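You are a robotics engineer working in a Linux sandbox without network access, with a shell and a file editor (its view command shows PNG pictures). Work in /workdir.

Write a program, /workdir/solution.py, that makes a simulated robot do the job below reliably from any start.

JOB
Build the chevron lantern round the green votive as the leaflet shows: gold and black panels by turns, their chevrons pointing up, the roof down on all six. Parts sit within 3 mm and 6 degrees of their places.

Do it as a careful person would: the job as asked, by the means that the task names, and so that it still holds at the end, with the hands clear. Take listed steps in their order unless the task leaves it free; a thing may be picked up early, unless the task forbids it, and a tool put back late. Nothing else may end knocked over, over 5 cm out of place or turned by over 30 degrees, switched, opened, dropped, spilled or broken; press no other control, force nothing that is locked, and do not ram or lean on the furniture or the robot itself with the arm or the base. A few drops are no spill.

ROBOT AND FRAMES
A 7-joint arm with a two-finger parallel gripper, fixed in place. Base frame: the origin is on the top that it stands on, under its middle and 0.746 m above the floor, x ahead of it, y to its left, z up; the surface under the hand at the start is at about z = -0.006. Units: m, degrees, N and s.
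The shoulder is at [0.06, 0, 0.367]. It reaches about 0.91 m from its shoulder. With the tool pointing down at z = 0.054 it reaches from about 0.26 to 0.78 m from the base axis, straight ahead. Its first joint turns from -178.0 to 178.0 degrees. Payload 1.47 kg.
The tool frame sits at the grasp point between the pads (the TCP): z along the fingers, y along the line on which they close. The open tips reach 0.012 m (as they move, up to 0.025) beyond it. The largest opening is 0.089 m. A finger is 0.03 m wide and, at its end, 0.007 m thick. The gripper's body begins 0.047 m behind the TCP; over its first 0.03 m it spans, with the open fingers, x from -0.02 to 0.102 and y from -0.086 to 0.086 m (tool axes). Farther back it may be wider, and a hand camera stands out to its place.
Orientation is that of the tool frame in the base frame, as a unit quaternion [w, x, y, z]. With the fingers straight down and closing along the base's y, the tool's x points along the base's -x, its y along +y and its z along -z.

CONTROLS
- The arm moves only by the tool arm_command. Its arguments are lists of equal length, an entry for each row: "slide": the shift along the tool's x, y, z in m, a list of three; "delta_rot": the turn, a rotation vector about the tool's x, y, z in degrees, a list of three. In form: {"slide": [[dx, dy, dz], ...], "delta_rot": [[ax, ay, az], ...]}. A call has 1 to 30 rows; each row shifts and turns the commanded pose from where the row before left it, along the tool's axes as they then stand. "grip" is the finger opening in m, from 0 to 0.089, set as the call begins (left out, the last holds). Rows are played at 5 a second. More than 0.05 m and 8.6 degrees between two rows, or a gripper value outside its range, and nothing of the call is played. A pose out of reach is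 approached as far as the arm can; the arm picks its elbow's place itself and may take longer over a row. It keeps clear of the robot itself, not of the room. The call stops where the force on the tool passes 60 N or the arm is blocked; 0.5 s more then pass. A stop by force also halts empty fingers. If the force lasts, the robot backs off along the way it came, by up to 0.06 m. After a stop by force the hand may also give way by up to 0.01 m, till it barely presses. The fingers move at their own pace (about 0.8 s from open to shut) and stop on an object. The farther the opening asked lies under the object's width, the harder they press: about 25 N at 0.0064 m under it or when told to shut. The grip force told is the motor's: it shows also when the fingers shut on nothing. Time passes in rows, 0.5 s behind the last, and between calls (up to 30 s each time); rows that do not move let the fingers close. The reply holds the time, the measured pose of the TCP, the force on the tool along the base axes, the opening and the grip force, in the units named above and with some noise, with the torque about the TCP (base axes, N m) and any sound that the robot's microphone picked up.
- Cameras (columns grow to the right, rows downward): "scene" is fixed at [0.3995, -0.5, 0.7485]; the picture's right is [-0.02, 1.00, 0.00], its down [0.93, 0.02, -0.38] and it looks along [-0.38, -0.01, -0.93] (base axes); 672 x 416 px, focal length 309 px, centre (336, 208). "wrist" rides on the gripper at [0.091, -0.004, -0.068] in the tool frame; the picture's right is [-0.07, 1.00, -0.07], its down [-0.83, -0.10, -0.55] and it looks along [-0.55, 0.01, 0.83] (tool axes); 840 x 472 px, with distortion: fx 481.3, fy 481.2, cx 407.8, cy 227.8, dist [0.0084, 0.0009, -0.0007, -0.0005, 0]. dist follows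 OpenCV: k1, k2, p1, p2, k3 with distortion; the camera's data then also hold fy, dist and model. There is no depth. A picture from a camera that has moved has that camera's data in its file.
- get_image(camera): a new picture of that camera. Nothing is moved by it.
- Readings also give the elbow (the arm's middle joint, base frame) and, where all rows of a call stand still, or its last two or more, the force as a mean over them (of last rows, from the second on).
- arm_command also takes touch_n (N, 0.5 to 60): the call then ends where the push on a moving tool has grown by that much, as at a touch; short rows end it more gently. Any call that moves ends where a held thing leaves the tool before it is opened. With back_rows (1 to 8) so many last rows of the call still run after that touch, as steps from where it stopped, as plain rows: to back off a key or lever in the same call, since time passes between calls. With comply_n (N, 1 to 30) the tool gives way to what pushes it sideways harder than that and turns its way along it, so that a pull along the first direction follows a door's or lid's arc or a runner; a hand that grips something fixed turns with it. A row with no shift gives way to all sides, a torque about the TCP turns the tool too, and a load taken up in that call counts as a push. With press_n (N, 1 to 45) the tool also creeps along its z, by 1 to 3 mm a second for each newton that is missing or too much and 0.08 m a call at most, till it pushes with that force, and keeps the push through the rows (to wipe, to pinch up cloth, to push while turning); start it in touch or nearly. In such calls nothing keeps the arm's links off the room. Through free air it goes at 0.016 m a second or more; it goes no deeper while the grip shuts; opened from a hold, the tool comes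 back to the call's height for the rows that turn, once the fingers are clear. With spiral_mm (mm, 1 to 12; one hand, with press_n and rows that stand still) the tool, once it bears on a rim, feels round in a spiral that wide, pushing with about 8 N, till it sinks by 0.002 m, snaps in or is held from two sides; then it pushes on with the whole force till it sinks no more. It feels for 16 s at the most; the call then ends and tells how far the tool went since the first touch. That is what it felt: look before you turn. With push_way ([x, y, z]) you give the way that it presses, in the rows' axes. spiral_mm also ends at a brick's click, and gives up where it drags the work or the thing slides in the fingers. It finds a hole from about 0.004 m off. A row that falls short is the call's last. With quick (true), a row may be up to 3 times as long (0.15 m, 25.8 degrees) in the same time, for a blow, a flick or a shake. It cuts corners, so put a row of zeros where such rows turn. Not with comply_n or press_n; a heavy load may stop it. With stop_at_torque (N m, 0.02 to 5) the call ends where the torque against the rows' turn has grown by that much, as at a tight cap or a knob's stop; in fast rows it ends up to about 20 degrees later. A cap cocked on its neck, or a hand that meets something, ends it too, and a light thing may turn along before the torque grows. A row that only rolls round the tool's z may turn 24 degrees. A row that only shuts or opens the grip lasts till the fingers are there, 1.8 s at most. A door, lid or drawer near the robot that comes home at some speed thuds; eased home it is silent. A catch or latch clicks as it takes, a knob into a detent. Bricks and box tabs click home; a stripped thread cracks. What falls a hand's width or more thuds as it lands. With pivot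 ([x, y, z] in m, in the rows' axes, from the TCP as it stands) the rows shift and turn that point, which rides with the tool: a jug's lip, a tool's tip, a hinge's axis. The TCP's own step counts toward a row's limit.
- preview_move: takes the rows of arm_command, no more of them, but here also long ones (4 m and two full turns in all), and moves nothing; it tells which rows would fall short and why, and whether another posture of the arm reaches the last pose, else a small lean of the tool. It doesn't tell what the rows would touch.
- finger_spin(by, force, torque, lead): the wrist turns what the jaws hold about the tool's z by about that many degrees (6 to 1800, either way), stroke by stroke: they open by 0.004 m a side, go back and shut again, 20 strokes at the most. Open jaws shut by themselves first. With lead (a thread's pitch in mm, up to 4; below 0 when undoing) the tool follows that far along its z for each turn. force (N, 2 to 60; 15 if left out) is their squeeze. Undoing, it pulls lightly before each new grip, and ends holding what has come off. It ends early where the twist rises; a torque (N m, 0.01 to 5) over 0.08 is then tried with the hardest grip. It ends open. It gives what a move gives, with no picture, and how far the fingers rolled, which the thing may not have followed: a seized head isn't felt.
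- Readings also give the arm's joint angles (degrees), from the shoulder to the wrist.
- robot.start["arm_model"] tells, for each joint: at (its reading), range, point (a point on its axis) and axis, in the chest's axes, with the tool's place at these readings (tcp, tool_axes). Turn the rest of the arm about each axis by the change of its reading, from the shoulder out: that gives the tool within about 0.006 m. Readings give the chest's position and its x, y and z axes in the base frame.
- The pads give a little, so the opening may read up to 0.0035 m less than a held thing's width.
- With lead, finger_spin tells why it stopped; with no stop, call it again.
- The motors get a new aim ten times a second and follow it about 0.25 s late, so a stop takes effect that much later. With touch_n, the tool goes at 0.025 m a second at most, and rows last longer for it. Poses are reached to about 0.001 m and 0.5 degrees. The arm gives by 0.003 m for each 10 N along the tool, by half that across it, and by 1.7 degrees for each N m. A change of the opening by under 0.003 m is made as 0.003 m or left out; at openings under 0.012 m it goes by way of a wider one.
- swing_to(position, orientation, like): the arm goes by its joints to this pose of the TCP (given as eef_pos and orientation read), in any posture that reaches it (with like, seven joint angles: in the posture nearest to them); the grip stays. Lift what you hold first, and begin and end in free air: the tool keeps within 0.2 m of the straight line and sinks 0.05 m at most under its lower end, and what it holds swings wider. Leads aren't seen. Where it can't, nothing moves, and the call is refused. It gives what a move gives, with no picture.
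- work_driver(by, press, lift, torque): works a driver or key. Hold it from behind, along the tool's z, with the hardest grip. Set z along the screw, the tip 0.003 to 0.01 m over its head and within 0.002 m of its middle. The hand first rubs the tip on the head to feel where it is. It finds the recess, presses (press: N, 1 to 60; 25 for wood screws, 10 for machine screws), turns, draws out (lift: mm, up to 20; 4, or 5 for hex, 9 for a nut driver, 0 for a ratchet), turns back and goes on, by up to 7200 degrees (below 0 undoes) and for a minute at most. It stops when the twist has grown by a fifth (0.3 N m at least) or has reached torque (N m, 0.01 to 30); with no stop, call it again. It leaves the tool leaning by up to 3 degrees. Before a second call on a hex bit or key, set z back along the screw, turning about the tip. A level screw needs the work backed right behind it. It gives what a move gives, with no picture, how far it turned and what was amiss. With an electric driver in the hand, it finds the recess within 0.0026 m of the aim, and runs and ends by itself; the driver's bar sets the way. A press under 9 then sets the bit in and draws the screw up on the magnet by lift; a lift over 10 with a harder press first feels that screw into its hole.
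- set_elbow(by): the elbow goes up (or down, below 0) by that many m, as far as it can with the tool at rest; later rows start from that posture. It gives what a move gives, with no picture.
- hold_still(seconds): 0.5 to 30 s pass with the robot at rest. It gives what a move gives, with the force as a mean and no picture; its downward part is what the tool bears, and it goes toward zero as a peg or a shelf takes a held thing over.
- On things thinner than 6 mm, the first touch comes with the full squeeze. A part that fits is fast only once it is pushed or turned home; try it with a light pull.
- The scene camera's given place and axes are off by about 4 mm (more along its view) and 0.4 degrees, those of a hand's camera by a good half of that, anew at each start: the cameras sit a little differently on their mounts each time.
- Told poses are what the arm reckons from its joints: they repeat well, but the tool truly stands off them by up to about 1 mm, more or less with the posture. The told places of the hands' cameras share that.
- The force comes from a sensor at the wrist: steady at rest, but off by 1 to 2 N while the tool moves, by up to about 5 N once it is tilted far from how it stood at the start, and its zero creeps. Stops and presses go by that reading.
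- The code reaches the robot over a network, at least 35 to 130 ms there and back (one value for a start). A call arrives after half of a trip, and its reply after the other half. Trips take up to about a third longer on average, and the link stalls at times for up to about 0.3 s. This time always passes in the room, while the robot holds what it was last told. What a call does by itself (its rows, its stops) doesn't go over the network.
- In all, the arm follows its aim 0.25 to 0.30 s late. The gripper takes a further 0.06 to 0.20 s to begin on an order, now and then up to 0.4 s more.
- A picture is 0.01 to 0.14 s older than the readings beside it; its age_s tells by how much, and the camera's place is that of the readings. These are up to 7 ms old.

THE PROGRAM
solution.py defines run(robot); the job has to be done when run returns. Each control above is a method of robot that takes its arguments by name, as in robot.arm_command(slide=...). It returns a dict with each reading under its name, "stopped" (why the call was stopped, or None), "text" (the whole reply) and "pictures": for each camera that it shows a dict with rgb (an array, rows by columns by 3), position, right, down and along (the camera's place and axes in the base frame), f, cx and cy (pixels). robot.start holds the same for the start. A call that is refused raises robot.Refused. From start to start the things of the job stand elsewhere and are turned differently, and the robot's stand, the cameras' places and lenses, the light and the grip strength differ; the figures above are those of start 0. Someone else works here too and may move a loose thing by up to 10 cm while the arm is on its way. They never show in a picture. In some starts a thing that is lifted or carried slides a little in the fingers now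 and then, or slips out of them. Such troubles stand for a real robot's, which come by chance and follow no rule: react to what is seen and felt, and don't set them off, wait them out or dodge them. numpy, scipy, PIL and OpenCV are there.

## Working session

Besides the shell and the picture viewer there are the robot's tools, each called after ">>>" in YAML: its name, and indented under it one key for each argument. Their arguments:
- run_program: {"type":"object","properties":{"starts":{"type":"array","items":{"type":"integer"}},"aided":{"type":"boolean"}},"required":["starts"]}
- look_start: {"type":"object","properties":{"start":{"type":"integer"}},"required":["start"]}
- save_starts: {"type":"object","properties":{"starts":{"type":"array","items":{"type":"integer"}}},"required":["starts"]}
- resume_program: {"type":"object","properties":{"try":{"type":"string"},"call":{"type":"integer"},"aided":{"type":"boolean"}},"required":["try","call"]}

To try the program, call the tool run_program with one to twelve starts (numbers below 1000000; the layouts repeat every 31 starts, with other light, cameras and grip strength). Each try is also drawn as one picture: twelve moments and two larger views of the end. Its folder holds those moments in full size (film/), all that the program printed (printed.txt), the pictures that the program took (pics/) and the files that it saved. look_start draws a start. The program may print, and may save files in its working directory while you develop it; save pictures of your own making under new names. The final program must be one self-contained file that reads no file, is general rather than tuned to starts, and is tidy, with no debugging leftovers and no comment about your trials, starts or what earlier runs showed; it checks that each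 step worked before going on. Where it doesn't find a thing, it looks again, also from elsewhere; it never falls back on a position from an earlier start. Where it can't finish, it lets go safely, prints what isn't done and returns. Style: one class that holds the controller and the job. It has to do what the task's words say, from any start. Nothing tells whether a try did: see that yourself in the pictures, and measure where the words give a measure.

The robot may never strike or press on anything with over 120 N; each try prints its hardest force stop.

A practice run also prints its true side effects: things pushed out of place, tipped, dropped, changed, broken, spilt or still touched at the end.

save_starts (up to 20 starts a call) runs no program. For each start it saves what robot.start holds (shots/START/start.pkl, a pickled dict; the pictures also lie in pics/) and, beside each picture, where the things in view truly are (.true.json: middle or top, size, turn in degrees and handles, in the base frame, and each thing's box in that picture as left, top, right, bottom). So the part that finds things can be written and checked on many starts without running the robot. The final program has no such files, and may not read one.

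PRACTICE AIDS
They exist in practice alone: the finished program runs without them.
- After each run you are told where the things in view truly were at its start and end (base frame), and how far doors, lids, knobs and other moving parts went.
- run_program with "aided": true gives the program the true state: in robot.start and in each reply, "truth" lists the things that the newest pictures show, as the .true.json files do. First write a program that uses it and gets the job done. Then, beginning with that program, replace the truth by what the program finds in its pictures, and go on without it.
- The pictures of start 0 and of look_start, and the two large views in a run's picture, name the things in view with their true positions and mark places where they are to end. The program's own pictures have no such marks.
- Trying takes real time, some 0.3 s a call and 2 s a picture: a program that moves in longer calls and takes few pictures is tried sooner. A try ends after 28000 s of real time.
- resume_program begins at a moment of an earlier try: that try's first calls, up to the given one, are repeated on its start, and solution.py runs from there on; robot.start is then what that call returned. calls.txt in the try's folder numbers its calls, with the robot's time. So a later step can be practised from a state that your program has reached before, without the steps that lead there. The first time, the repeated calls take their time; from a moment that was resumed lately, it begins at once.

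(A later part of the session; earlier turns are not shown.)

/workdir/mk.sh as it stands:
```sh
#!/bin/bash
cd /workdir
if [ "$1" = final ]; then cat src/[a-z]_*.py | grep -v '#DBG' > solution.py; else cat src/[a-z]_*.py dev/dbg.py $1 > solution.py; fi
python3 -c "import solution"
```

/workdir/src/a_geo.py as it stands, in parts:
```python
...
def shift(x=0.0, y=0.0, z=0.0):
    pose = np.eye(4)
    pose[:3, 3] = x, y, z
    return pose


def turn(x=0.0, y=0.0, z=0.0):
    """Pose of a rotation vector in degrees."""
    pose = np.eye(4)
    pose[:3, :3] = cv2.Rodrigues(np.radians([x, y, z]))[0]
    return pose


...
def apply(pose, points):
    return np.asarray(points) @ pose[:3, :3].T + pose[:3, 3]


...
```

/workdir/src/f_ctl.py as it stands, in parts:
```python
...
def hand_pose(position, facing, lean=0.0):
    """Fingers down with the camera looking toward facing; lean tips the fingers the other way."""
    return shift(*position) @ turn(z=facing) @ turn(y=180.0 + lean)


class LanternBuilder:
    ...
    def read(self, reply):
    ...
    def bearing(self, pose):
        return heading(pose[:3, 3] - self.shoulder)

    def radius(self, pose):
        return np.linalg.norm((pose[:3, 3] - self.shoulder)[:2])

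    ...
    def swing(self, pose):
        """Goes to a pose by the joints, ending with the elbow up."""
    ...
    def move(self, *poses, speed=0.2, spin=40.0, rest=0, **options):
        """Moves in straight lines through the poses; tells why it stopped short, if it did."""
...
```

```bash
cd /workdir && cat src/c_vis.py src/d_find.py
```

```text
# ---------------------------------------------------------------- vision

def make_view(picture, mount=np.eye(4)):
    """A picture with its camera; mount corrects the camera's told pose."""
    told = shift(*picture["position"])
    told[:3, :3] = Rotation.from_matrix(np.c_[picture["right"], picture["down"], picture["along"]]).as_matrix()
    return SimpleNamespace(
        rgb=cv2.GaussianBlur(np.asarray(picture["rgb"], np.float32), (0, 0), 0.6), told=told, pose=told @ mount,
        focal=np.array([picture["f"], picture.get("fy", picture["f"])]),
        centre=np.array([picture["cx"], picture["cy"]]) - 0.5, dist=picture.get("dist", np.zeros(5)), hiding=[])


def project(view, points, pose=None):
    pose = view.pose if pose is None else pose
    c = (points - pose[:3, 3]) @ pose[:3, :3]
    depth = np.maximum(c[..., 2], 1e-4)
    x, y = c[..., 0] / depth, c[..., 1] / depth
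    k1, k2, p1, p2, k3 = view.dist
    x, y = np.clip(x, -3, 3), np.clip(y, -3, 3)
    r = np.minimum(x * x + y * y, 2.0)
    gain = 1 + r * (k1 + r * (k2 + r * k3))
    return np.stack([x * gain + 2 * p1 * x * y + p2 * (r + 2 * x * x),
                     y * gain + 2 * p2 * x * y + p1 * (r + 2 * y * y)], -1) * view.focal + view.centre


def in_frame(view, pixels, margin=2):
    return np.all((pixels >= margin) & (pixels < np.array(view.rgb.shape[1::-1]) - 1 - margin), axis=-1)


def sample(image, pixels):
    """Bilinear values of an image at pixel positions of any array shape."""
    flat = pixels.reshape(-1, 2).astype(np.float32)
    grid = np.pad(flat, ((0, 1024 - len(flat) % 1024), (0, 0))).reshape(-1, 1024, 2)
    values = cv2.remap(image, grid, None, cv2.INTER_LINEAR, borderMode=cv2.BORDER_REPLICATE)
    return values.reshape(-1, *image.shape[2:])[:len(flat)].reshape(*pixels.shape[:-1], *image.shape[2:])


def unhidden(view, points, bodies):
    """Which points the camera sees past the given (body, margin) pairs."""
    clear = np.ones(len(points), bool)
    for thing, margin in bodies:
        inverse = np.linalg.inv(thing.pose)
        ends, eye = apply(inverse, points) / thing.size, apply(inverse, view.pose[:3, 3]) / thing.size
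        for planes in thing.model.solids:
            outside = planes[:, :3] @ eye + planes[:, 3] - margin
            rate = (ends - eye) @ planes[:, :3].T + 1e-12
            cross = -outside / rate
            enters = np.where(rate < 0, cross, 0).max(axis=1)
            leaves = np.where(rate > 0, cross, 1).min(axis=1)
            clear &= np.maximum(enters, 0) >= np.minimum(leaves, 1)
    return clear


def edge_samples(view, thing, others=(), spacing=4.0):
    """Visible points on a body's edges: model points, directions, weights, and the share in view."""
    edges, weights = thing.model.edges, thing.model.weights
    if thing.model is VOTIVE:
        eye = apply(np.linalg.inv(thing.pose), view.pose[:3, 3]) / thing.size
        half = np.degrees(np.arccos(min(1.0, VOTIVE_R / np.hypot(*eye[:2]))))
        flanks = [apply(turn(z=heading(eye) + a), [[VOTIVE_R, 0, 0], [VOTIVE_R, 0, VOTIVE_H]]) for a in (half, -half)]
        edges, weights = np.r_[edges, flanks], np.r_[weights, 1.0, 1.0]
    ends = project(view, apply(thing.pose, edges * thing.size))
    counts = np.clip(np.linalg.norm(ends[:, 1] - ends[:, 0], axis=1) / spacing, 1, 60).astype(int)
    index = np.repeat(np.arange(len(edges)), counts)
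    along = np.concatenate([(np.arange(n) + 1) / (n + 1) for n in counts])
    ways = edges[index, 1] - edges[index, 0]
    points = edges[index, 0] + along[:, None] * ways
    world = apply(thing.pose, points * thing.size)
    facing = unhidden(view, world, [(thing, -0.0001)])
    keep = facing & in_frame(view, project(view, world), 4)
    keep &= unhidden(view, world, [(o, 0.001) for o in [*others, *view.hiding]])
    return points[keep], unit(ways[keep]), weights[index][keep], keep.sum() / max(facing.sum(), 1)


def image_edges(view, pose, points, ways):
    """Pixel positions and unit normals of edge points given in the axes of a pose."""
    pixels = project(view, apply(pose, points))
    tangent = unit(project(view, apply(pose, points + 1e-4 * ways)) - pixels)
    return pixels, tangent[..., ::-1] * [1, -1]


def nearest_edges(view, pixels, normals, reach):
    """Offset along each normal to the likeliest picture edge within reach (px), and its weight."""
    steps = np.arange(-np.ceil(reach) - 1.5, np.ceil(reach) + 1.6, 0.5)
    line = pixels[:, None] + steps[:, None] * normals[:, None]
    tangent = (normals[:, ::-1] * [1, -1])[:, None]
    profile = np.mean([sample(view.rgb, line + t * tangent) for t in (-1.5, -0.5, 0.5, 1.5)], axis=0)
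    change, level = profile[:, 2:] - profile[:, :-2], profile[:, 1:-1] + 12
    tint = change - level * (change.sum(2) / level.sum(2))[..., None]
    strength = np.sqrt(change.mean(2) ** 2 + 6 * (tint ** 2).mean(2)) / np.sqrt(level.mean((1, 2)))[:, None]
    left, mid, right = strength[:, :-2], strength[:, 1:-1], strength[:, 2:]
    merit = np.sqrt(mid) * ((mid >= left) & (mid > right)) * np.exp(-(steps[2:-2] / reach) ** 2)
    rows, best = np.arange(len(pixels)), merit.argmax(axis=1)
    a, b, c = left[rows, best], mid[rows, best], right[rows, best]
    offset = steps[2:-2][best] + np.clip(0.25 * (c - a) / (2 * b - a - c + 1e-6), -0.25, 0.25)
    return offset, np.clip((b - 0.2) / 0.4, 0, 1) * (merit[rows, best] > 0)


def fit(views, thing, spread, others=(), reaches=(6, 4, 2.5, 2), mount_spread=np.zeros(6)):
    """Fits a body to picture edges.

    spread holds the prior deviations of its shift, turn (in its own axes) and size; zero fixes
    a value. With mount_spread the camera's pose on the hand is fitted too. The returned body
    carries support (share of its visible edges that were found), seen and mount.
    """
    scale = np.r_[spread, mount_spread]
    free = np.flatnonzero(scale)

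    def unpack(x):
        full = np.zeros(13)
        full[free] = x * scale[free]
        return body(thing.model, thing.pose @ nudge(full), thing.size + full[6]), nudge(full[7:])

    def misses(x):
        now, mount = unpack(x)
        return np.concatenate([
            ((project(v, apply(now.pose, p * now.size), v.pose @ mount) - target) * n).sum(1)
            for v, p, n, target in matches])

    x = np.zeros(len(free))
    for reach in reaches:
        now, mount = unpack(x)
        matches, weights, found, seen = [], [], [], []
        for view in views:
            moved = SimpleNamespace(**{**vars(view), "pose": view.pose @ mount})
            points, ways, weight, share = edge_samples(moved, now, others)
            pixels, normals = image_edges(moved, now.pose, points * now.size, ways)
            offset, clarity = nearest_edges(view, pixels, normals, reach)
            matches.append((view, points, normals, pixels + offset[:, None] * normals))
            weights.extend(weight)
            found.extend(clarity)
            seen.append(share)
        weights, found = np.array(weights), np.array(found)
        miss = misses(x)
        for _ in range(3 if len(free) else 0):
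            slope = np.array([misses(x + 1e-3 * e) - miss for e in np.eye(len(x))]) / 1e-3
            trust = weights * found / (1 + (miss / (0.3 * reach)) ** 2) ** 2
            x = x - np.linalg.solve(slope * trust @ slope.T + np.eye(len(x)), slope @ (trust * miss) + x)
            miss = misses(x)
    now, mount = unpack(x)
    now.mount, now.seen = mount, np.mean(seen)
    now.support = (weights * found * (np.abs(miss) < 1.0)).sum() / max(weights.sum(), 5.0)
    now.rms = np.sqrt(np.average(np.minimum(miss**2,1),weights=weights*found+1e-9)) if len(miss) else 0  #DBG
    return now


def tones(rgb):
    """Log ratios green/red and green/blue, and log brightness."""
    c = np.log(rgb + 4)
    return np.stack([c[..., 1] - c[..., 0], c[..., 1] - c[..., 2], c[..., 1]], -1)


# Ranges of the tones, relative to the green table's, and the share of probes that should lie in them.
COLOURS = {
    "table": ((-0.06, -0.08, -1.0), (0.06, 0.08, 0.7), 1.0),
    "metal": ((-0.28, -0.25, -1.5), (-0.06, 0.05, 2.0), 1.0),
    "wood": ((-0.65, -0.03, -1.6), (-0.23, 1.2, 1.0), 0.7),
    "wax": ((-0.28, -0.25, 0.05), (0.15, 0.12, 2.0), 0.8),
    "glass": ((0.13, -0.25, -2.0), (3.0, 0.45, 0.8), 0.5),
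}


def colour_match(view, model, places, size):
    """How well the colours round each place on the table suit the model, from 0 to 1."""
    image = tones(view.rgb)
    seen = {}
    for name, points in model.probes:
        pixels = project(view, places[:, None] + points * size)
        seen[name] = sample(image, pixels), in_frame(view, pixels, 0)
    around = seen["table"][0]
    greener = np.argsort(around[..., 0], axis=1)[:, 12:20, None]
    table = np.median(np.take_along_axis(around, greener, axis=1), axis=1, keepdims=True)
    score = np.clip((table[:, 0, 0] + 0.04) / 0.06, 0, 1) * np.clip(table[:, 0, :2].sum(1) / 0.08, 0, 1)
    for name, (values, framed) in seen.items():
        low, high, share = COLOURS[name]
        inside = np.clip(0.5 + np.minimum(values - table - low, high - (values - table)) / 0.04, 0, 1).prod(2)
        score *= np.minimum(np.where(framed, inside, 0.4 * share).mean(1) / share, 1)
    return score


def propose(view, model, table_z, size, count):
    """The places within the arm's reach whose colours suit the model best, with their scores."""
    step = 0.006 if model is VOTIVE else 0.01
    axis = np.arange(-1.02, 1.02, step)
    places = np.stack([*np.meshgrid(axis, axis), np.full((len(axis),) * 2, table_z)], -1).reshape(-1, 3)
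    radius = np.hypot(places[:, 0], places[:, 1])
    places = places[(radius > 0.17) & (radius < 1.02) & in_frame(view, project(view, places + 0.03 * UP))]
    if not len(places):
        return []
    scores = np.concatenate([colour_match(view, model, places[i:i + 8000], size) for i in range(0, len(places), 8000)])
    best = []
    while len(best) < count and scores.max() > 0.15:
        distance = np.linalg.norm(places - places[scores.argmax()], axis=1)
        plateau = (distance < 0.035) & (scores > 0.9 * scores.max())
        best.append((places[plateau].mean(axis=0), scores.max()))
        scores[distance < 0.06] = 0
    return best


def edge_field(view):
    """Per pixel, the edge direction as a doubled angle, its length saturating with contrast."""
    image = np.sqrt(view.rgb + 4)
    image = 2.5 * image - 1.5 * image.mean(axis=2, keepdims=True)
    gx, gy = (cv2.Sobel(image, cv2.CV_32F, i, 1 - i, scale=1 / 8) for i in (1, 0))
    field = np.stack([(gx * gx - gy * gy).mean(2), 2 * (gx * gy).mean(2)], -1)
    return cv2.GaussianBlur(field / (np.linalg.norm(field, axis=2, keepdims=True) + 0.03), (0, 0), 0.7)


def align(view, model, place, sizes, others=(), span=0.024):
    """The position, yaw and size near a place at which the model's edges best match the picture's."""
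    field = edge_field(view)
    step = np.clip(1.5 * np.linalg.norm(place - view.pose[:3, 3]) / view.focal[0], 0.0012, 0.004)
    axis = np.arange(-span, span + 1e-6, step)
    offsets = np.stack(np.meshgrid(axis, axis), -1).reshape(-1, 2)
    best, best_score = body(model, shift(*place), sizes[0]), -np.inf
    for size, yaw in product(sizes, np.arange(0, model.period or 1, 4.0)):
        trial = body(model, shift(*place) @ turn(z=yaw), size)
        points, ways, weights, _ = edge_samples(view, trial, others, spacing=0.012 / step)
        if len(points) < 10:
            continue
        pixels, normals = image_edges(view, trial.pose, points * size, ways)
        world = apply(trial.pose, points * size)
        slopes = np.stack([project(view, world + 1e-3 * e) - pixels for e in np.eye(3)[:2]]) / 1e-3
        wanted = np.c_[normals[:, 0] ** 2 - normals[:, 1] ** 2, 2 * normals.prod(1)] * weights[:, None]
        scores = np.einsum("opc,pc->o", sample(field, pixels + np.tensordot(offsets, slopes, 1)), wanted) / weights.sum()
        if scores.max() > best_score:
            best, best_score = body(model, shift(*offsets[scores.argmax()]) @ trial.pose, size), scores.max()
    return best


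def detect(view, model, table_z, size=None, others=(), count=3):
    """Candidates for a part that stands on the table, the best first."""
    sizes = [size] if size else [0.93, 0.98, 1.03, 1.08]
    found = []
    for place, colour in propose(view, model, table_z, np.mean(sizes), count):
        spread = [0.005, 0.005, 0.001, 0, 0, 4 if model.period else 0, 0.003 if size else 0.03]
        thing = fit([view], align(view, model, place, sizes, others), spread, others, (4, 3, 2))
        thing.score = colour * thing.support * min(1.0, 1.5 * thing.seen)
        found.append(thing)
    return sorted(found, key=lambda t: -t.score)


def yellowness(view, panel, others):
    """How much yellower than neutral the plain band along a panel's top looks (log red/blue)."""
    band = [(x, y, PANEL_H - z) for x in np.linspace(-0.021, 0.021, 12)
            for y, z in [(0, 0), *product((-PANEL_T / 2, PANEL_T / 2), (0.003, 0.006, 0.009))]]
    points = apply(panel.pose, np.array(band) * panel.size)
    pixels = project(view, points)
    keep = in_frame(view, pixels) & unhidden(view, points, [(panel, -0.0001), *((o, 0.001) for o in [*others, *view.hiding])])
    if not keep.any():
        return 0.0
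    values = tones(sample(view.rgb, pixels[keep]))
    return float(np.median(values[:, 1] - values[:, 0]))
```

```bash
cd /workdir && cat src/f_ctl.py dev/dbg.py dev/common.py dev/draw.py mont.py
```

```text
# ---------------------------------------------------------------- controller and job

MODELS = {"base": BASE, "votive": VOTIVE, "holder": HOLDER, "roof": ROOF}
ROW_GRAIN = np.array([1e-4] * 3 + [0.1] * 3)  # resolution of a row of arm_command
LOOKOUT_Z = 0.34  # above the leaflets
CLEAR_H = 0.145  # above the tallest part of the kit


def hand_pose(position, facing, lean=0.0):
    """Fingers down with the camera looking toward facing; lean tips the fingers the other way."""
    return shift(*position) @ turn(z=facing) @ turn(y=180.0 + lean)


class LanternBuilder:
    def __init__(self, robot):
        self.robot = robot
        start = robot.start
        model, chest = start["arm_model"], shift(*start["chest position"])
        chest[:3, :3] = np.transpose(start["chest axes"])
        self.joint_points = apply(chest, model["point"])
        self.joint_axes = unit(model["axis"] @ chest[:3, :3].T)
        self.joint_zero, self.joint_range = np.array(model["at"]), np.array(model["range"])
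        self.tool_zero = chest @ shift(*model["tcp"])
        self.tool_zero[:3, :3] = Rotation.from_matrix(chest[:3, :3] @ np.transpose(model["tool_axes"])).as_matrix()
        self.shoulder = self.joint_points[0]
        self.read(start)
        self.tool[:3, :3] = self.tool_zero[:3, :3]
        self.aim = self.tool.copy()
        self.camera_on_tool = np.linalg.inv(self.tool) @ make_view(start["pictures"]["wrist"]).told
        self.mount = np.eye(4)
        self.table_z, self.size = -0.005, None
        self.parts = {}  # name: body
        self.racked = {}  # holder slot: (colour, pose on the holder)
        self.standing = {}  # base slot: (colour, pose on the base)
        self.seated = False

    # -- arm

    def read(self, reply):
        self.tool = shift(*reply["eef_pos"])
        self.tool[:3, :3] = Rotation.from_quat(np.roll(reply["orientation"], -1)).as_matrix()
        self.joints, self.force = np.array(reply["joint angles"]), np.array(reply["force"])
        self.gap = reply["finger_gap"]
        self.reply = reply  #DBG
        if reply["stopped"] or 'sound' in reply: log('   STOP t%.0f' % reply['time'], (reply["stopped"] or '')[:70], reply.get('sound'))  #DBG
        return reply["stopped"]

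    def forward(self, joints):
        """Tool pose, joint points and joint axes at the given joint angles."""
        pose, points, axes = np.eye(4), [], []
        for point, axis, angle in zip(self.joint_points, self.joint_axes, joints - self.joint_zero):
            points.append(apply(pose, point))
            axes.append(pose[:3, :3] @ axis)
            pose = pose @ shift(*point) @ turn(*axis * angle) @ shift(*-point)
        return pose @ self.tool_zero, np.array(points), np.array(axes)

    def bearing(self, pose):
        return heading(pose[:3, 3] - self.shoulder)

    def radius(self, pose):
        return np.linalg.norm((pose[:3, 3] - self.shoulder)[:2])

    def twist(self, pose):
        """The hand's turn from the middle of the wrist's range, where the camera faces the robot."""
        return wrap(heading(pose[:3, 1]) + 90 - self.bearing(pose))

    def posture(self, pose):
        """The elbow-up joint angles for a tool pose, or None where it is out of easy reach."""
        low = np.maximum(self.joint_range[:, 0] + 3, [-170, -90, -40, 34, -80, -90, -170])
        high = np.minimum(self.joint_range[:, 1] - 3, [170, 110, 40, 178, 80, 170, 170])
        joints = np.array([self.bearing(pose), 15, 0, 105, 0, 55, -self.twist(pose)])
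        ease = np.array([1, 1, 0.2, 1, 0.4, 1, 1])
        for _ in range(40):
            now, points, axes = self.forward(joints)
            miss = (difference(now, pose).reshape(2, 3) @ now[:3, :3].T * [[1], [np.radians(0.3)]]).ravel()
            if np.linalg.norm(miss) < 5e-4:
                return joints
            slope = np.r_[np.cross(axes, now[:3, 3] - points).T, 0.3 * axes.T] * ease
            step = ease * np.degrees(slope.T @ np.linalg.solve(slope @ slope.T + 1e-5 * np.eye(6), miss))
            joints = np.clip(joints + step * min(1.0, 20 / np.abs(step).max()), low, high)
        return None

    def reaches(self, *poses):
        return all(self.posture(pose) is not None for pose in poses)

    def swing(self, pose):
        """Goes to a pose by the joints, ending with the elbow up."""
        joints = self.posture(pose)
        if joints is None:
            raise RuntimeError("a needed pose is out of reach")
        quaternion = np.roll(Rotation.from_matrix(pose[:3, :3]).as_quat(), 1)
        stopped = self.read(self.robot.swing_to(
            position=pose[:3, 3].tolist(), orientation=quaternion.tolist(), like=joints.tolist()))
        self.aim = self.tool if stopped else pose

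    def move(self, *poses, speed=0.2, spin=40.0, rest=0, **options):
        """Moves in straight lines through the poses; tells why it stopped short, if it did."""
        path = [self.aim]
        for pose in poses:
            begin, step = path[-1], difference(path[-1], pose)
            count = int(max(np.linalg.norm(step[:3]) / speed, np.linalg.norm(step[3:]) / spin) * 5) + 1
            path += [begin @ nudge(step * (i + 1) / count) for i in range(count)]
        path += [path[-1]] * rest
        for first in range(1, len(path), 30):
            rows, passed = [], []
            for pose in path[first:first + 30]:
                row = np.round(difference(self.aim, pose) / ROW_GRAIN) * ROW_GRAIN
                rows.append(row.round(4).tolist())
                passed += [self.aim @ nudge(row * t) for t in np.linspace(0, 1, 41)]
                self.aim = passed[-1]
            stopped = self.read(self.robot.arm_command(
                slide=[r[:3] for r in rows], delta_rot=[r[3:] for r in rows], **options))
            if stopped:
                self.aim = min(passed, key=lambda p: np.linalg.norm((p - self.tool) * [0.05, 0.05, 0.05, 1]))
                return stopped
        return None

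    def grip(self, opening):
        self.move(rest=2, grip=float(np.clip(opening, 0, 0.089)))

    def travel(self, pose, hang=0.025, **options):
        """Up, across and down to a pose; hang is how far the load reaches below the TCP."""
        height = max(self.table_z + CLEAR_H + hang, pose[2, 3], self.aim[2, 3])
        begin, end = (shift(z=height - p[2, 3]) @ p for p in (self.aim, pose))
        roll = self.twist(end) + self.bearing(end) - self.twist(begin) - self.bearing(begin)
        tip = np.r_[0, 0, 0, difference(begin, turn(z=-roll) @ end)[3:]]
        way = []
        for t in np.linspace(0, 1, int(abs(roll) / 45) + 2):
            way.append(turn(z=roll * t) @ begin @ nudge(tip * t))
            way[-1][:3, 3] = begin[:3, 3] * (1 - t) + end[:3, 3] * t
        return self.move(*way, pose, rest=2, **options)

    # -- seeing

    def look(self):
        """A picture from the hand camera, whose pose also tells the tool's to more digits."""
        view = make_view(self.robot.get_image(camera="wrist")["pictures"]["wrist"], self.mount)
        self.tool = view.told @ np.linalg.inv(self.camera_on_tool)
        view.hiding = [body(finger_model(self.gap), self.tool)]
        log('  look t%.0f' % self.reply['time'], 'aim err', mm(difference(self.aim, self.tool)), self.joints)  #DBG
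        return view

    def panels(self, name):
        """The panels that stand in the holder or in the base, by slot."""
        slots = self.racked if name == "holder" else self.standing
        return {i: body(PANEL, self.parts[name].pose @ pose, self.size) for i, (_, pose) in slots.items()}

    def scenery(self, *without):
        """Every known body but the named parts and the panels named as (part, slot)."""
        things = dict(self.parts)
        for name in ("holder", "base"):
            things.update({(name, i): panel for i, panel in self.panels(name).items()})
        return [thing for key, thing in things.items() if key not in without]

    def lookout(self, pose):
        """The hand's pose for a look at a place from high above."""
        radius = np.clip(self.radius(pose) - 0.045, 0.33, 0.62)
        lean = np.clip(26 + np.degrees(np.arctan2(self.radius(pose) - radius - 0.045, 0.43)), 0, 48)
        place = apply(turn(z=self.bearing(pose)), [radius, 0, 0]) + [*self.shoulder[:2], LOOKOUT_Z]
        return hand_pose(place, self.bearing(pose) + 180, lean)

    def candidates(self, view, name):
        """What looks like the named part in a picture, apart from the other known parts."""
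        found = detect(view, MODELS[name], self.table_z, self.size, count=4)
        log('  cand', name, [(t.pose[:2, 3].round(3).tolist(), round(float(t.score), 2), round(float(t.support), 2)) for t in found])  #DBG
        taken = [part.pose[:2, 3] for key, part in self.parts.items() if key != name]
        return [t for t in found if t.score > 0.2 and (
            t.support > 0.8 or all(np.linalg.norm(t.pose[:2, 3] - p) > 0.05 for p in taken))]

    def overviews(self, name):
        """Pictures in which to search for a part: where it was, from the scene camera, and all round."""
        known = self.parts.get(name) or self.parts.get("base")
        perch = self.lookout(known.pose) if known else self.aim
        self.travel(perch)
        yield self.look()
        yield make_view(self.robot.get_image(camera="scene")["pictures"]["scene"])
        place = apply(turn(z=self.bearing(perch)), [min(self.radius(perch), 0.52), 0, 0])
        place += [*self.shoulder[:2], LOOKOUT_Z]
        for twist in (140, 70, 0, -70, -140):
            self.travel(hand_pose(place, self.bearing(perch) + 180 + twist))
            yield self.look()

    def search(self, name):
        """Finds a part on the table, confirming it with a look from above."""
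        tried = []
        for view in self.overviews(name):
            for thing in self.candidates(view, name)[:2]:
                if not (view.hiding and thing.score > 0.7 and thing.support > 0.78):
                    if any(np.linalg.norm(thing.pose[:3, 3] - p) < 0.04 for p in tried):
                        continue
                    tried.append(thing.pose[:3, 3])
                    self.travel(self.lookout(thing.pose))
                    thing = next(iter(self.candidates(self.look(), name)), None)
                if thing and thing.score > 0.4 and thing.support > MODELS[name].enough:
                    log('found', name, show(thing))  #DBG
                    return self.note(name, thing)
        raise RuntimeError(f"the {name} was not found")

    def note(self, name, thing):
        self.parts[name] = thing
        if name == "base" and self.seated:
            self.parts["votive"] = body(VOTIVE, thing.pose @ shift(z=SEAT_FLOOR * self.size), self.size)
        return thing

    def refit(self, view, name):
        """Refines the pose of a part on the table; False where it is not in its known place."""
        known = self.parts[name]
        spread = [0.004, 0.004, 0.0005, 0, 0, 3 if known.model.period else 0, 0]
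        thing = fit([view], known, spread, self.scenery(name), (10, 6, 4, 2.5, 2))
        log('  refit', name, show(thing), 'moved', mm(difference(known.pose, thing.pose)))  #DBG
        if thing.support < known.model.enough or thing.seen < 0.25:
            return False
        self.note(name, thing)
        return True

    def hover(self, name, plan, hang=0.025, **options):
        """Goes to the pose that plan() gives for a part, and sees that the part is still there."""
        for _ in range(5):
            self.travel(plan(), hang, **options)
            view = self.look()
            if self.refit(view, name):
                return view
            self.search(name)
        raise RuntimeError(f"the {name} cannot be located")

    def calibrate(self):
        """Measures the kit's size, the table's height and the camera's mount from views of the base."""
        for _ in range(3):
            base = self.search("base")
            inward = max(0.0, self.radius(base.pose) - 0.66)
            views = []
            for height, twist, lean in ((0.26, 0, 15), (0.18, -100, 0), (0.18, 100, 0), (0.17, 0, 0)):
                above = base.pose[:3, 3] + apply(turn(z=self.bearing(base.pose)), [-inward, 0, height])
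                self.travel(hand_pose(above, self.bearing(base.pose) + 180 + twist, lean))
                views.append(self.look())
            base = fit(views[:1], base, [0.01, 0.01, 0.005, 0, 0, 3, 0.03], reaches=(10, 6, 3))
            base = fit(views, base, [0.01, 0.01, 0.01, 0, 0, 3, 0.05], (), (14, 10, 7, 4, 2.5, 2, 2),
                       [0.003] * 3 + [0.3] * 3)
            log('calib', show(base), mm(difference(np.eye(4), base.mount)))  #DBG
            if base.support > 0.75:
                self.mount, self.size, self.table_z = base.mount, base.size, base.pose[2, 3]
                self.note("base", base)
                return
        raise RuntimeError("the base cannot be measured")

    def slots(self, name):
        """The poses of upright panels in the slots of the holder or the base, in that part's axes."""
        if name == "holder":
            return [shift(*np.multiply([x, y, HOLDER_FLOOR], self.size)) for x, y in HOLDER_SLOTS]
        return [turn(z=60.0 * i) @ shift(0, SLOT_AT * self.size, SLOT_FLOOR * self.size) for i in range(6)]

    def see_panel(self, views, name, slot):
        """The best fit of a panel in a slot, where it may lean either way."""
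        upright = self.parts[name].pose @ self.slots(name)[slot]
        fits = [fit(views, body(PANEL, upright @ shift(z=0.007) @ turn(x=lean) @ shift(z=-0.007), self.size),
                    [0.001, 0.0002, 0.0004, 0.7, 0.1, 0.4, 0], self.scenery((name, slot)), (5, 3, 2))
                for lean in (-2.6, 0, 2.6)]
        log('   panel', name, slot, [(round(float(f.support), 2), round(float(difference(upright, f.pose)[3]), 1)) for f in fits], 'seen %.2f' % fits[0].seen)  #DBG
        return max(fits, key=lambda panel: panel.support)

    def survey_holder(self):
        """Sees which way the holder's slots run and which panel stands in which."""
        holder = self.search("holder")
        views = [self.hover("holder", lambda: self.lookout(self.parts["holder"].pose))]
        holder, layouts = self.parts["holder"], []
        for pose in (holder.pose, holder.pose @ turn(z=90)):
            holder.pose, self.racked = pose, {}
            layouts.append((pose, [self.see_panel(views, "holder", i) for i in range(6)]))
        holder.pose, panels = max(layouts, key=lambda layout: sum(p.support for p in layout[1]))
        yellow = [yellowness(views[0], p, [q for q in panels if q is not p]) for p in panels]
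        log('yellow', np.round(yellow, 2))  #DBG
        for rank, i in enumerate(np.argsort(yellow)):
            self.racked[int(i)] = ("black" if rank < 3 else "gold", np.linalg.inv(holder.pose) @ panels[i].pose)

    # -- votive

    def votive_grasp(self):
        pose = self.parts["votive"].pose
        for lean in (0, 8, -8, 16, -16, 24, 32, 40):
            hand = hand_pose(pose[:3, 3] + (VOTIVE_H * self.size - 0.02) * UP, self.bearing(pose) + 180, lean)
            hand = hand @ shift(z=-0.008)
            if self.reaches(hand, shift(z=0.15) @ hand):
                return hand
        raise RuntimeError("the votive is out of reach")

    def place_votive(self):
        self.search("votive")
        self.hover("votive", lambda: shift(z=0.09) @ self.votive_grasp(), grip=0.089)
        grasp = self.votive_grasp()
        self.move(shift(z=0.045) @ grasp, grip=0.08)
        self.move(grasp, speed=0.025, touch_n=4)
        self.grip(0)
        held = np.linalg.inv(self.tool) @ shift(*self.parts["votive"].pose[:3, 3]) @ turn(z=self.bearing(grasp))
        log('votive gap', self.gap, self.force, mm(difference(grasp, self.tool)))  #DBG

        def over_seat(height):
            base = self.parts["base"].pose
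            return shift(*base[:3, 3] + height * UP) @ turn(z=self.bearing(base)) @ np.linalg.inv(held)

        self.travel(over_seat(0.1), 0.07)
        view = self.look()
        self.parts["votive"] = body(VOTIVE, self.tool @ held, self.size)
        self.refit(view, "base")
        votive = fit([view], self.parts["votive"], [0.001, 0.001, 0.003, 0.2, 2, 0, 0], (), (12, 8, 4, 3))
        log('held votive', show(votive), mm(difference(self.tool @ held, votive.pose)))  #DBG
        self.move(over_seat(BASE_H * self.size + 0.012), speed=0.1)
        self.move(over_seat(0.0), speed=0.01, touch_n=5)
        log('votive down at', mm(difference(self.parts["base"].pose, self.tool @ held)) / self.size)  #DBG
        self.grip(0.08)
        self.move(shift(z=0.1) @ self.aim, speed=0.1, rest=2)
        self.seated = True
        self.note("base", self.parts["base"])
        view = self.look()
        self.refit(view, "base")
        votive = fit([view], self.parts["votive"], [0.003, 0.003, 0.003, 0, 0, 0, 0])
        log('seated votive', show(votive), mm(difference(self.parts["base"].pose, votive.pose)))  #DBG

    # -- panels

    def facing_robot(self, pose):
        """Of a panel's two like poses, the one whose x axis suits the wrist best."""
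        return min((pose, pose @ turn(z=180)), key=lambda p: abs(self.twist(p @ turn(x=180))))

    def pick_panel(self, slot):
        """Takes a panel by its faces out of the holder; gives its pose in the hand."""
        hold = shift(z=PANEL_H * self.size - 0.008) @ turn(x=180)

        def upright():
            return self.facing_robot(self.parts["holder"].pose @ self.slots("holder")[slot])

        self.travel(shift(z=0.09) @ upright() @ hold, grip=0.03)
        self.swing(self.aim)
        view = self.hover("holder", lambda: shift(z=0.06) @ upright() @ hold)
        panel = self.see_panel([view], "holder", slot)
        log('yellow', self.racked[slot][0], yellowness(view, panel, []))  #DBG
        foot = upright() @ shift(x=difference(upright(), panel.pose @ hold)[0])
        self.move(shift(z=0.04) @ foot @ hold, grip=0.024)
        self.move(foot @ hold, speed=0.025, touch_n=3)
        self.grip(0)
        held = np.linalg.inv(self.tool) @ foot
        log('panel gap', self.gap, self.force, mm(difference(foot @ hold, self.tool)))  #DBG
        self.move(shift(z=0.025) @ self.aim, speed=0.03)
        del self.racked[slot]
        return held

    def insert_panel(self, slot, held, colour):
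        """Puts the panel's corner on the camera's side into the slot, slides it to the end, and lowers the rest."""
        corner = shift(x=PANEL_W * self.size / 2)
        depth = (BASE_H - SLOT_FLOOR) * self.size

        def hand(along, height, tip=0.0, out=0.0):
            seat = self.parts["base"].pose @ self.slots("base")[slot] @ shift(y=out)
            panel = self.facing_robot(seat) @ corner @ shift(along, 0, depth + height) @ turn(y=tip)
            return panel @ np.linalg.inv(held @ corner)

        self.travel(hand(0, 0.025, 0, 0.02), PANEL_H * self.size)
        view = self.look()
        panel = fit([view], body(PANEL, self.tool @ held, self.size), [0.001, 0.001, 0.0003, 0.5, 0.3, 0.3, 0], (), (6, 4, 2.5))
        log('held panel', show(panel), mm(difference(self.tool @ held, panel.pose)))  #DBG
        view.hiding.append(panel)
        self.refit(view, "base")
        self.move(hand(-0.002, 0.02, 5), hand(-0.002, 0.005, 5), speed=0.04, spin=15, rest=1)
        s = self.move(hand(-0.002, -0.0025, 5), speed=0.006, touch_n=3, rest=1)
        log(' B', s and 'STOP', self.force, mm(difference(self.aim, self.tool)))  #DBG
        self.move(hand(0.0015, -0.0025, 5), speed=0.006)
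        log(' C', self.force, mm(difference(self.aim, self.tool)))  #DBG
        self.move(hand(0.0015, -0.007, 2), hand(0, -0.011, 0), hand(0, -depth - 0.005), speed=0.006, spin=5, touch_n=4)
        log(' down at', mm(difference(hand(0, -depth), self.tool)), self.force)  #DBG
        self.grip(0.02)
        self.move(shift(z=0.06) @ self.aim, speed=0.08, rest=2)
        self.standing[slot] = (colour, self.slots("base")[slot])
        view = self.look()
        self.refit(view, "base")
        panel = self.see_panel([view], "base", slot)
        self.standing[slot] = (colour, np.linalg.inv(self.parts["base"].pose) @ panel.pose)
        log('stands', mm(difference(self.slots("base")[slot], self.standing[slot][1])))  #DBG

    # -- roof

    def roof_grasp(self):
        pose = self.parts["roof"].pose
        facing = self.bearing(pose) + 180 + wrap(heading(pose[:3, 0]) - self.bearing(pose), 60)
        for lean in (0, 8, -8, 16, -16, 24, 32, 40):
            slant = np.sin(np.radians(lean))
            tips = apply(turn(z=facing), [-0.012 * slant, 0, ROOF_NECK * self.size + 0.003 + 0.014 * abs(slant)])
            hand = hand_pose(pose[:3, 3] + tips, facing, lean) @ shift(z=-tip_reach(2 * CHIMNEY * self.size))
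            if self.reaches(hand, shift(z=0.15) @ hand):
                log('roof lean', lean)  #DBG
                return hand
        raise RuntimeError("the roof is out of reach")

    def place_roof(self):
        self.search("roof")
        self.hover("roof", lambda: shift(z=0.08) @ self.roof_grasp(), grip=0.06)
        grasp = self.roof_grasp()
        self.move(shift(z=0.035) @ grasp)
        self.move(grasp, speed=0.025, touch_n=4)
        self.grip(0)
        held = np.linalg.inv(self.tool) @ self.parts["roof"].pose
        log('roof gap', self.gap, self.force, mm(difference(grasp, self.tool)))  #DBG
        top = (SLOT_FLOOR + PANEL_H) * self.size

        def hand(height):
            options = [self.parts["base"].pose @ turn(z=60.0 * i) @ shift(z=top + height) @ np.linalg.inv(held) for i in range(6)]
            return min(options, key=lambda p: abs(self.twist(p)))

        self.travel(hand(0.03), 0.08)
        view = self.look()
        roof = fit([view], body(ROOF, self.tool @ held, self.size), [0.003, 0.003, 0.003, 2, 2, 2, 0], (), (14, 10, 6, 4, 3))
        log('held roof', show(roof), mm(difference(self.tool @ held, roof.pose)))  #DBG
        held = np.linalg.inv(self.tool) @ roof.pose
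        self.move(hand(0.006), speed=0.05, rest=1)
        self.move(hand(-0.018), speed=0.006, touch_n=5)
        log('roof down at', mm(difference(hand(0), self.tool)), self.force)  #DBG
        self.grip(0.06)
        self.move(shift(z=0.08) @ self.aim, speed=0.08, rest=2)
        view = self.look()
        roof = fit([view], body(ROOF, hand(-GROOVE_DEPTH * self.size) @ held, self.size), [0.003, 0.003, 0.003, 2, 2, 2, 0], (), (14, 10, 6, 4, 3))
        log('roof sits', show(roof), mm(difference(hand(0) @ held, roof.pose)))  #DBG

    # -- the job

    def build(self):
        self.move(shift(z=LOOKOUT_Z + 0.05 - self.aim[2, 3]) @ self.aim)
        inward = apply(turn(z=self.bearing(self.aim)), [min(0.0, 0.4 - self.radius(self.aim)), 0, 0])
        self.move(shift(*inward) @ self.aim)
        self.swing(hand_pose(self.aim[:3, 3], self.bearing(self.aim) + 180, 35))
        self.calibrate()
        self.place_votive()
        self.survey_holder()
        for colour, slots in (("gold", (0, 2, 4)), ("black", (1, 3, 5))):
            for slot in slots:
                source = next(i for i, (c, _) in self.racked.items() if c == colour)
                self.insert_panel(slot, self.pick_panel(source), colour)
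        self.place_roof()


def run(robot):
    LanternBuilder(robot).build()


import pickle, traceback
np.set_printoptions(suppress=True, linewidth=200)
LOG = []
def log(*a): LOG.append(' '.join(' '.join(str(x).split()) if i else str(x) for i, x in enumerate(a)))
def mm(d): return (d * [1000, 1000, 1000, 1, 1, 1]).round(2)
def show(b): return '%s yaw %.2f tilt %.2f k %.4f sup %.2f seen %.2f rms %.2f'%(np.round(b.pose[:3,3]*1000,1),heading(b.pose[:3,0]),tilt_of(b.pose),b.size,b.support,b.seen,getattr(b,'rms',0))
class Rec:
    def __init__(s, r): s.r = r; s.start = r.start; s.Refused = r.Refused; s.calls = [('start', {}, s.pack(r.start))]
    def pack(s, o):
        o = dict(o); o['pictures'] = {k: {**v, 'rgb': cv2.imencode('.png', np.asarray(v['rgb']))[1]} for k, v in o.get('pictures', {}).items()}; return o
    def __getattr__(s, n):
        def f(**kw):
            try: o = getattr(s.r, n)(**kw)
            except s.Refused as e:
                s.calls.append((n, kw, str(e))); log('REFUSED', n, e); raise
            s.calls.append((n, kw, s.pack(o)))
            if n == 'get_image': log('#%d %s' % (len(s.calls) - 1, kw['camera']))
            return o
        return f
_run = run
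def run(robot):
    r = Rec(robot)
    try: _run(r)
    except Exception:
        log(traceback.format_exc()); print(traceback.format_exc()[-300:])
    open('log.txt', 'w').write('\n'.join(LOG) + '\n'); pickle.dump(r.calls, open('rec.pkl', 'wb'))
import glob
for f in sorted(glob.glob('/workdir/src/[a-e]_*.py'))+['/workdir/dev/draw.py']: exec(open(f).read())
NAMES={'lantern base':BASE,'lantern roof':ROOF,'green votive':VOTIVE,'panel holder':HOLDER}
def truth(i):
    t=json.load(open(f'shots/{i}/pics/000_scene.true.json'))['things']+json.load(open(f'shots/{i}/pics/000_wrist.true.json'))['things']
    T={x['name']:x for x in t}; r=T['lantern roof']; k=r['size'][0]/0.13856; z=r['foot_top_z'][0]
    return {n:body(m,shift(*T[n]['centre'][:2],z)@turn(z=T[n]['yaw']),k) for n,m in NAMES.items() if n in T}
def draw(view,things,others=(),z=2,crop=True,gam=0.7,pad=25):
    im=(255*(np.clip(view.rgb,0,255)/255.)**gam).astype(np.uint8)[...,::-1]
    im=cv2.resize(im,None,fx=z,fy=z,interpolation=cv2.INTER_CUBIC); A=[]
    for t in things:
        p,w,wt,sh=edge_samples(view,t,[o for o in others if o is not t])
        px=(project(view,apply(t.pose,p*t.size))+0.5)*z-0.5; A+=list(px)
        for q in px: cv2.circle(im,(int(q[0]*16),int(q[1]*16)),12,(0,0,255),-1,cv2.LINE_AA,4)
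    if crop and A:
        A=np.array(A); l,t=np.maximum(A.min(0)-pad,0).astype(int); r,b=(A.max(0)+pad).astype(int); im=im[t:b,l:r]
    return im
def fitsq(im,s):
    k=s/max(im.shape[:2]); return cv2.resize(im,None,fx=k,fy=k,interpolation=cv2.INTER_AREA if k<1 else cv2.INTER_CUBIC)
def show(b): return '%s yaw %.2f tilt %.2f k %.4f sup %.2f seen %.2f rms %.2f'%(np.round(b.pose[:3,3]*1000,2),heading(b.pose[:3,0]),tilt_of(b.pose),b.size,b.support,b.seen,getattr(b,'rms',0))
np.set_printoptions(precision=4,suppress=True,linewidth=200)
import pickle,json,glob,time,sys
sys.path.insert(0,'/workdir')
from mont import mont
import cv2, numpy as np, sys
def mont(files, cols, out, scale=1.0, labels=None):
    ims=[cv2.imread(f) if isinstance(f,str) else f for f in files]
    ims=[cv2.resize(i,None,fx=scale,fy=scale,interpolation=cv2.INTER_AREA if scale<1 else cv2.INTER_CUBIC) for i in ims]
    h=max(i.shape[0] for i in ims); w=max(i.shape[1] for i in ims)
    rows=(len(ims)+cols-1)//cols
    M=np.zeros((rows*h,cols*w,3),np.uint8)
    for k,i in enumerate(ims):
        i=i.copy()
        if labels: cv2.putText(i,str(labels[k]),(5,22),0,0.8,(0,255,255),2)
        M[k//cols*h:k//cols*h+i.shape[0],k%cols*w:k%cols*w+i.shape[1]]=i
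    cv2.imwrite(out,M)
```

```bash
cd /workdir && ls runs; cat runs/010*/log.txt; cat runs/010*/calls.txt; python3 -c "
import pickle
c=pickle.load(open(__import__('glob').glob('runs/010*/rec.pkl')[0],'rb'))
for n,k,o in c:
    print(n, {a:(b if a not in('slide','delta_rot') else len(b)) for a,b in k.items()}, o if isinstance(o,str) else (o['eef_pos'],o['joint angles']))
"
```

```text
002_start1
004_start0
005_start0
006_start0
007_start6
008_start6
009_start6
010_start0
REFUSED swing_to it found no way there; nothing moved
Traceback (most recent call last):
  File "solution.py", line 888, in run
    try: _run(r)
         ~~~~^^^
  File "solution.py", line 863, in run
    LanternBuilder(robot).build()
    ~~~~~~~~~~~~~~~~~~~~~~~~~~~^^
  File "solution.py", line 851, in build
    self.swing(hand_pose(self.aim[:3, 3], self.bearing(self.aim) + 180, 35))
    ~~~~~~~~~~^^^^^^^^^^^^^^^^^^^^^^^^^^^^^^^^^^^^^^^^^^^^^^^^^^^^^^^^^^^^^^
  File "solution.py", line 516, in swing
    stopped = self.read(self.robot.swing_to(
                        ~~~~~~~~~~~~~~~~~~~^
  File "solution.py", line 878, in f
    try: o = getattr(s.r, n)(**kw)
             ~~~~~~~~~~~~~~~^^^^^^
Refused: it found no way there; nothing moved

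1 1.3 s arm_command
2 2.1 s arm_command
start {} ([0.0739, -0.3654, 0.2736], [-92.7, -16.2, 4.7, 142.8, 1.7, 53.4, 90.8])
arm_command {'slide': 3, 'delta_rot': 3} ([0.0742, -0.3651, 0.3902], [-91.5, -22.1, 3.1, 128.3, 1.3, 73.7, 91.0])
arm_command {'slide': 1, 'delta_rot': 1} ([0.0741, -0.3653, 0.3901], [-91.6, -22.0, 3.2, 128.2, 1.3, 73.7, 91.0])
swing_to {'position': [0.0738650869967434, -0.36541166094774424, 0.38999999418000203], 'orientation': [0.20856012589557413, 0.6870486355586062, -0.66146821127062, 0.21662560269258663], 'like': [-87.84785028592404, -48.74325008610307, -0.0026381353429042282, 159.87814991792814, -0.005038832721804273, 33.860374287859095, -0.0010711742923733396]} it found no way there; nothing moved
```

View /workdir/start0/pics/000_scene.png

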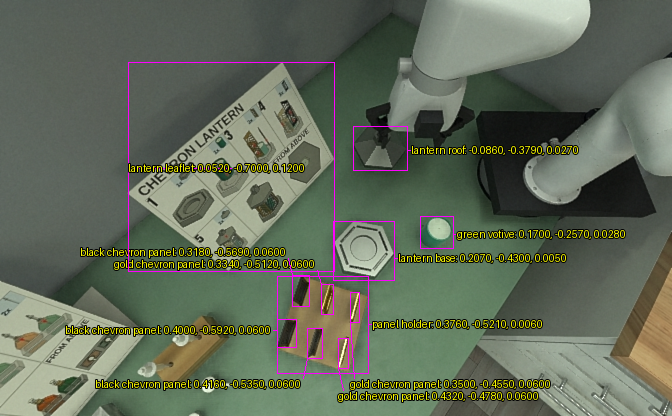

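```bash
cd /workdir && python3 - <<'E'
import re
s=open('src/f_ctl.py').read()
s=s.replace('''        inward = apply(turn(z=self.bearing(self.aim)), [min(0.0, 0.4 - self.radius(self.aim)), 0, 0])
        self.move(shift(*inward) @ self.aim)
        self.swing(hand_pose(self.aim[:3, 3], self.bearing(self.aim) + 180, 35))
''','''        inward = apply(turn(z=self.bearing(self.aim)), [0.42 - self.radius(self.aim), 0, 0])
        self.move(shift(*inward) @ self.aim)
        self.swing(hand_pose(self.aim[:3, 3], self.bearing(self.aim) + 180))
''')
open('src/f_ctl.py','w').write(s)
E
./mk.sh
```

```text
(no output)
```

>>> run_program:
  starts: [0]
  aided: true

```text
start 0: the program ran to its end; ended at 283 s after 149 calls; force stops 0; side effects: none; picture: runs/011_start0/film.png
truly, at the start (base frame, m): green votive middle [0.17, -0.257, 0.028], turned 17.0 degrees; gold chevron panel middle [0.35, -0.455, 0.06], turned 164.0 degrees; black chevron panel middle [0.416, -0.535, 0.06], turned 164.0 degrees; gold chevron panel middle [0.334, -0.512, 0.06], turned 164.0 degrees; black chevron panel middle [0.4, -0.592, 0.06], turned 164.0 degrees; gold chevron panel middle [0.432, -0.478, 0.06], turned 164.0 degrees; black chevron panel middle [0.318, -0.569, 0.06], turned 164.0 degrees; lantern roof middle [-0.086, -0.379, 0.027], turned 25.0 degrees; lantern base middle [0.207, -0.43, 0.005], turned 140.0 degrees; lantern leaflet middle [0.052, -0.7, 0.12], turned 142.0 degrees; panel holder middle [0.376, -0.521, 0.006], turned 164.0 degrees
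truly, at the end (base frame, m): gold chevron panel middle [0.257, -0.438, 0.06], turned 80.0 degrees; black chevron panel middle [0.239, -0.391, 0.06], turned 140.0 degrees; gold chevron panel middle [0.19, -0.382, 0.06], turned 20.0 degrees; lantern roof middle [0.207, -0.43, 0.14], turned 20.0 degrees; lantern base middle [0.207, -0.43, 0.005], turned 140.0 degrees; panel holder middle [0.376, -0.521, 0.006], turned 164.0 degrees; lantern leaflet middle [0.052, -0.7, 0.12], turned 142.0 degrees; pump stem middle [0.412, -0.772, 0.079], turned 137.0 degrees
```

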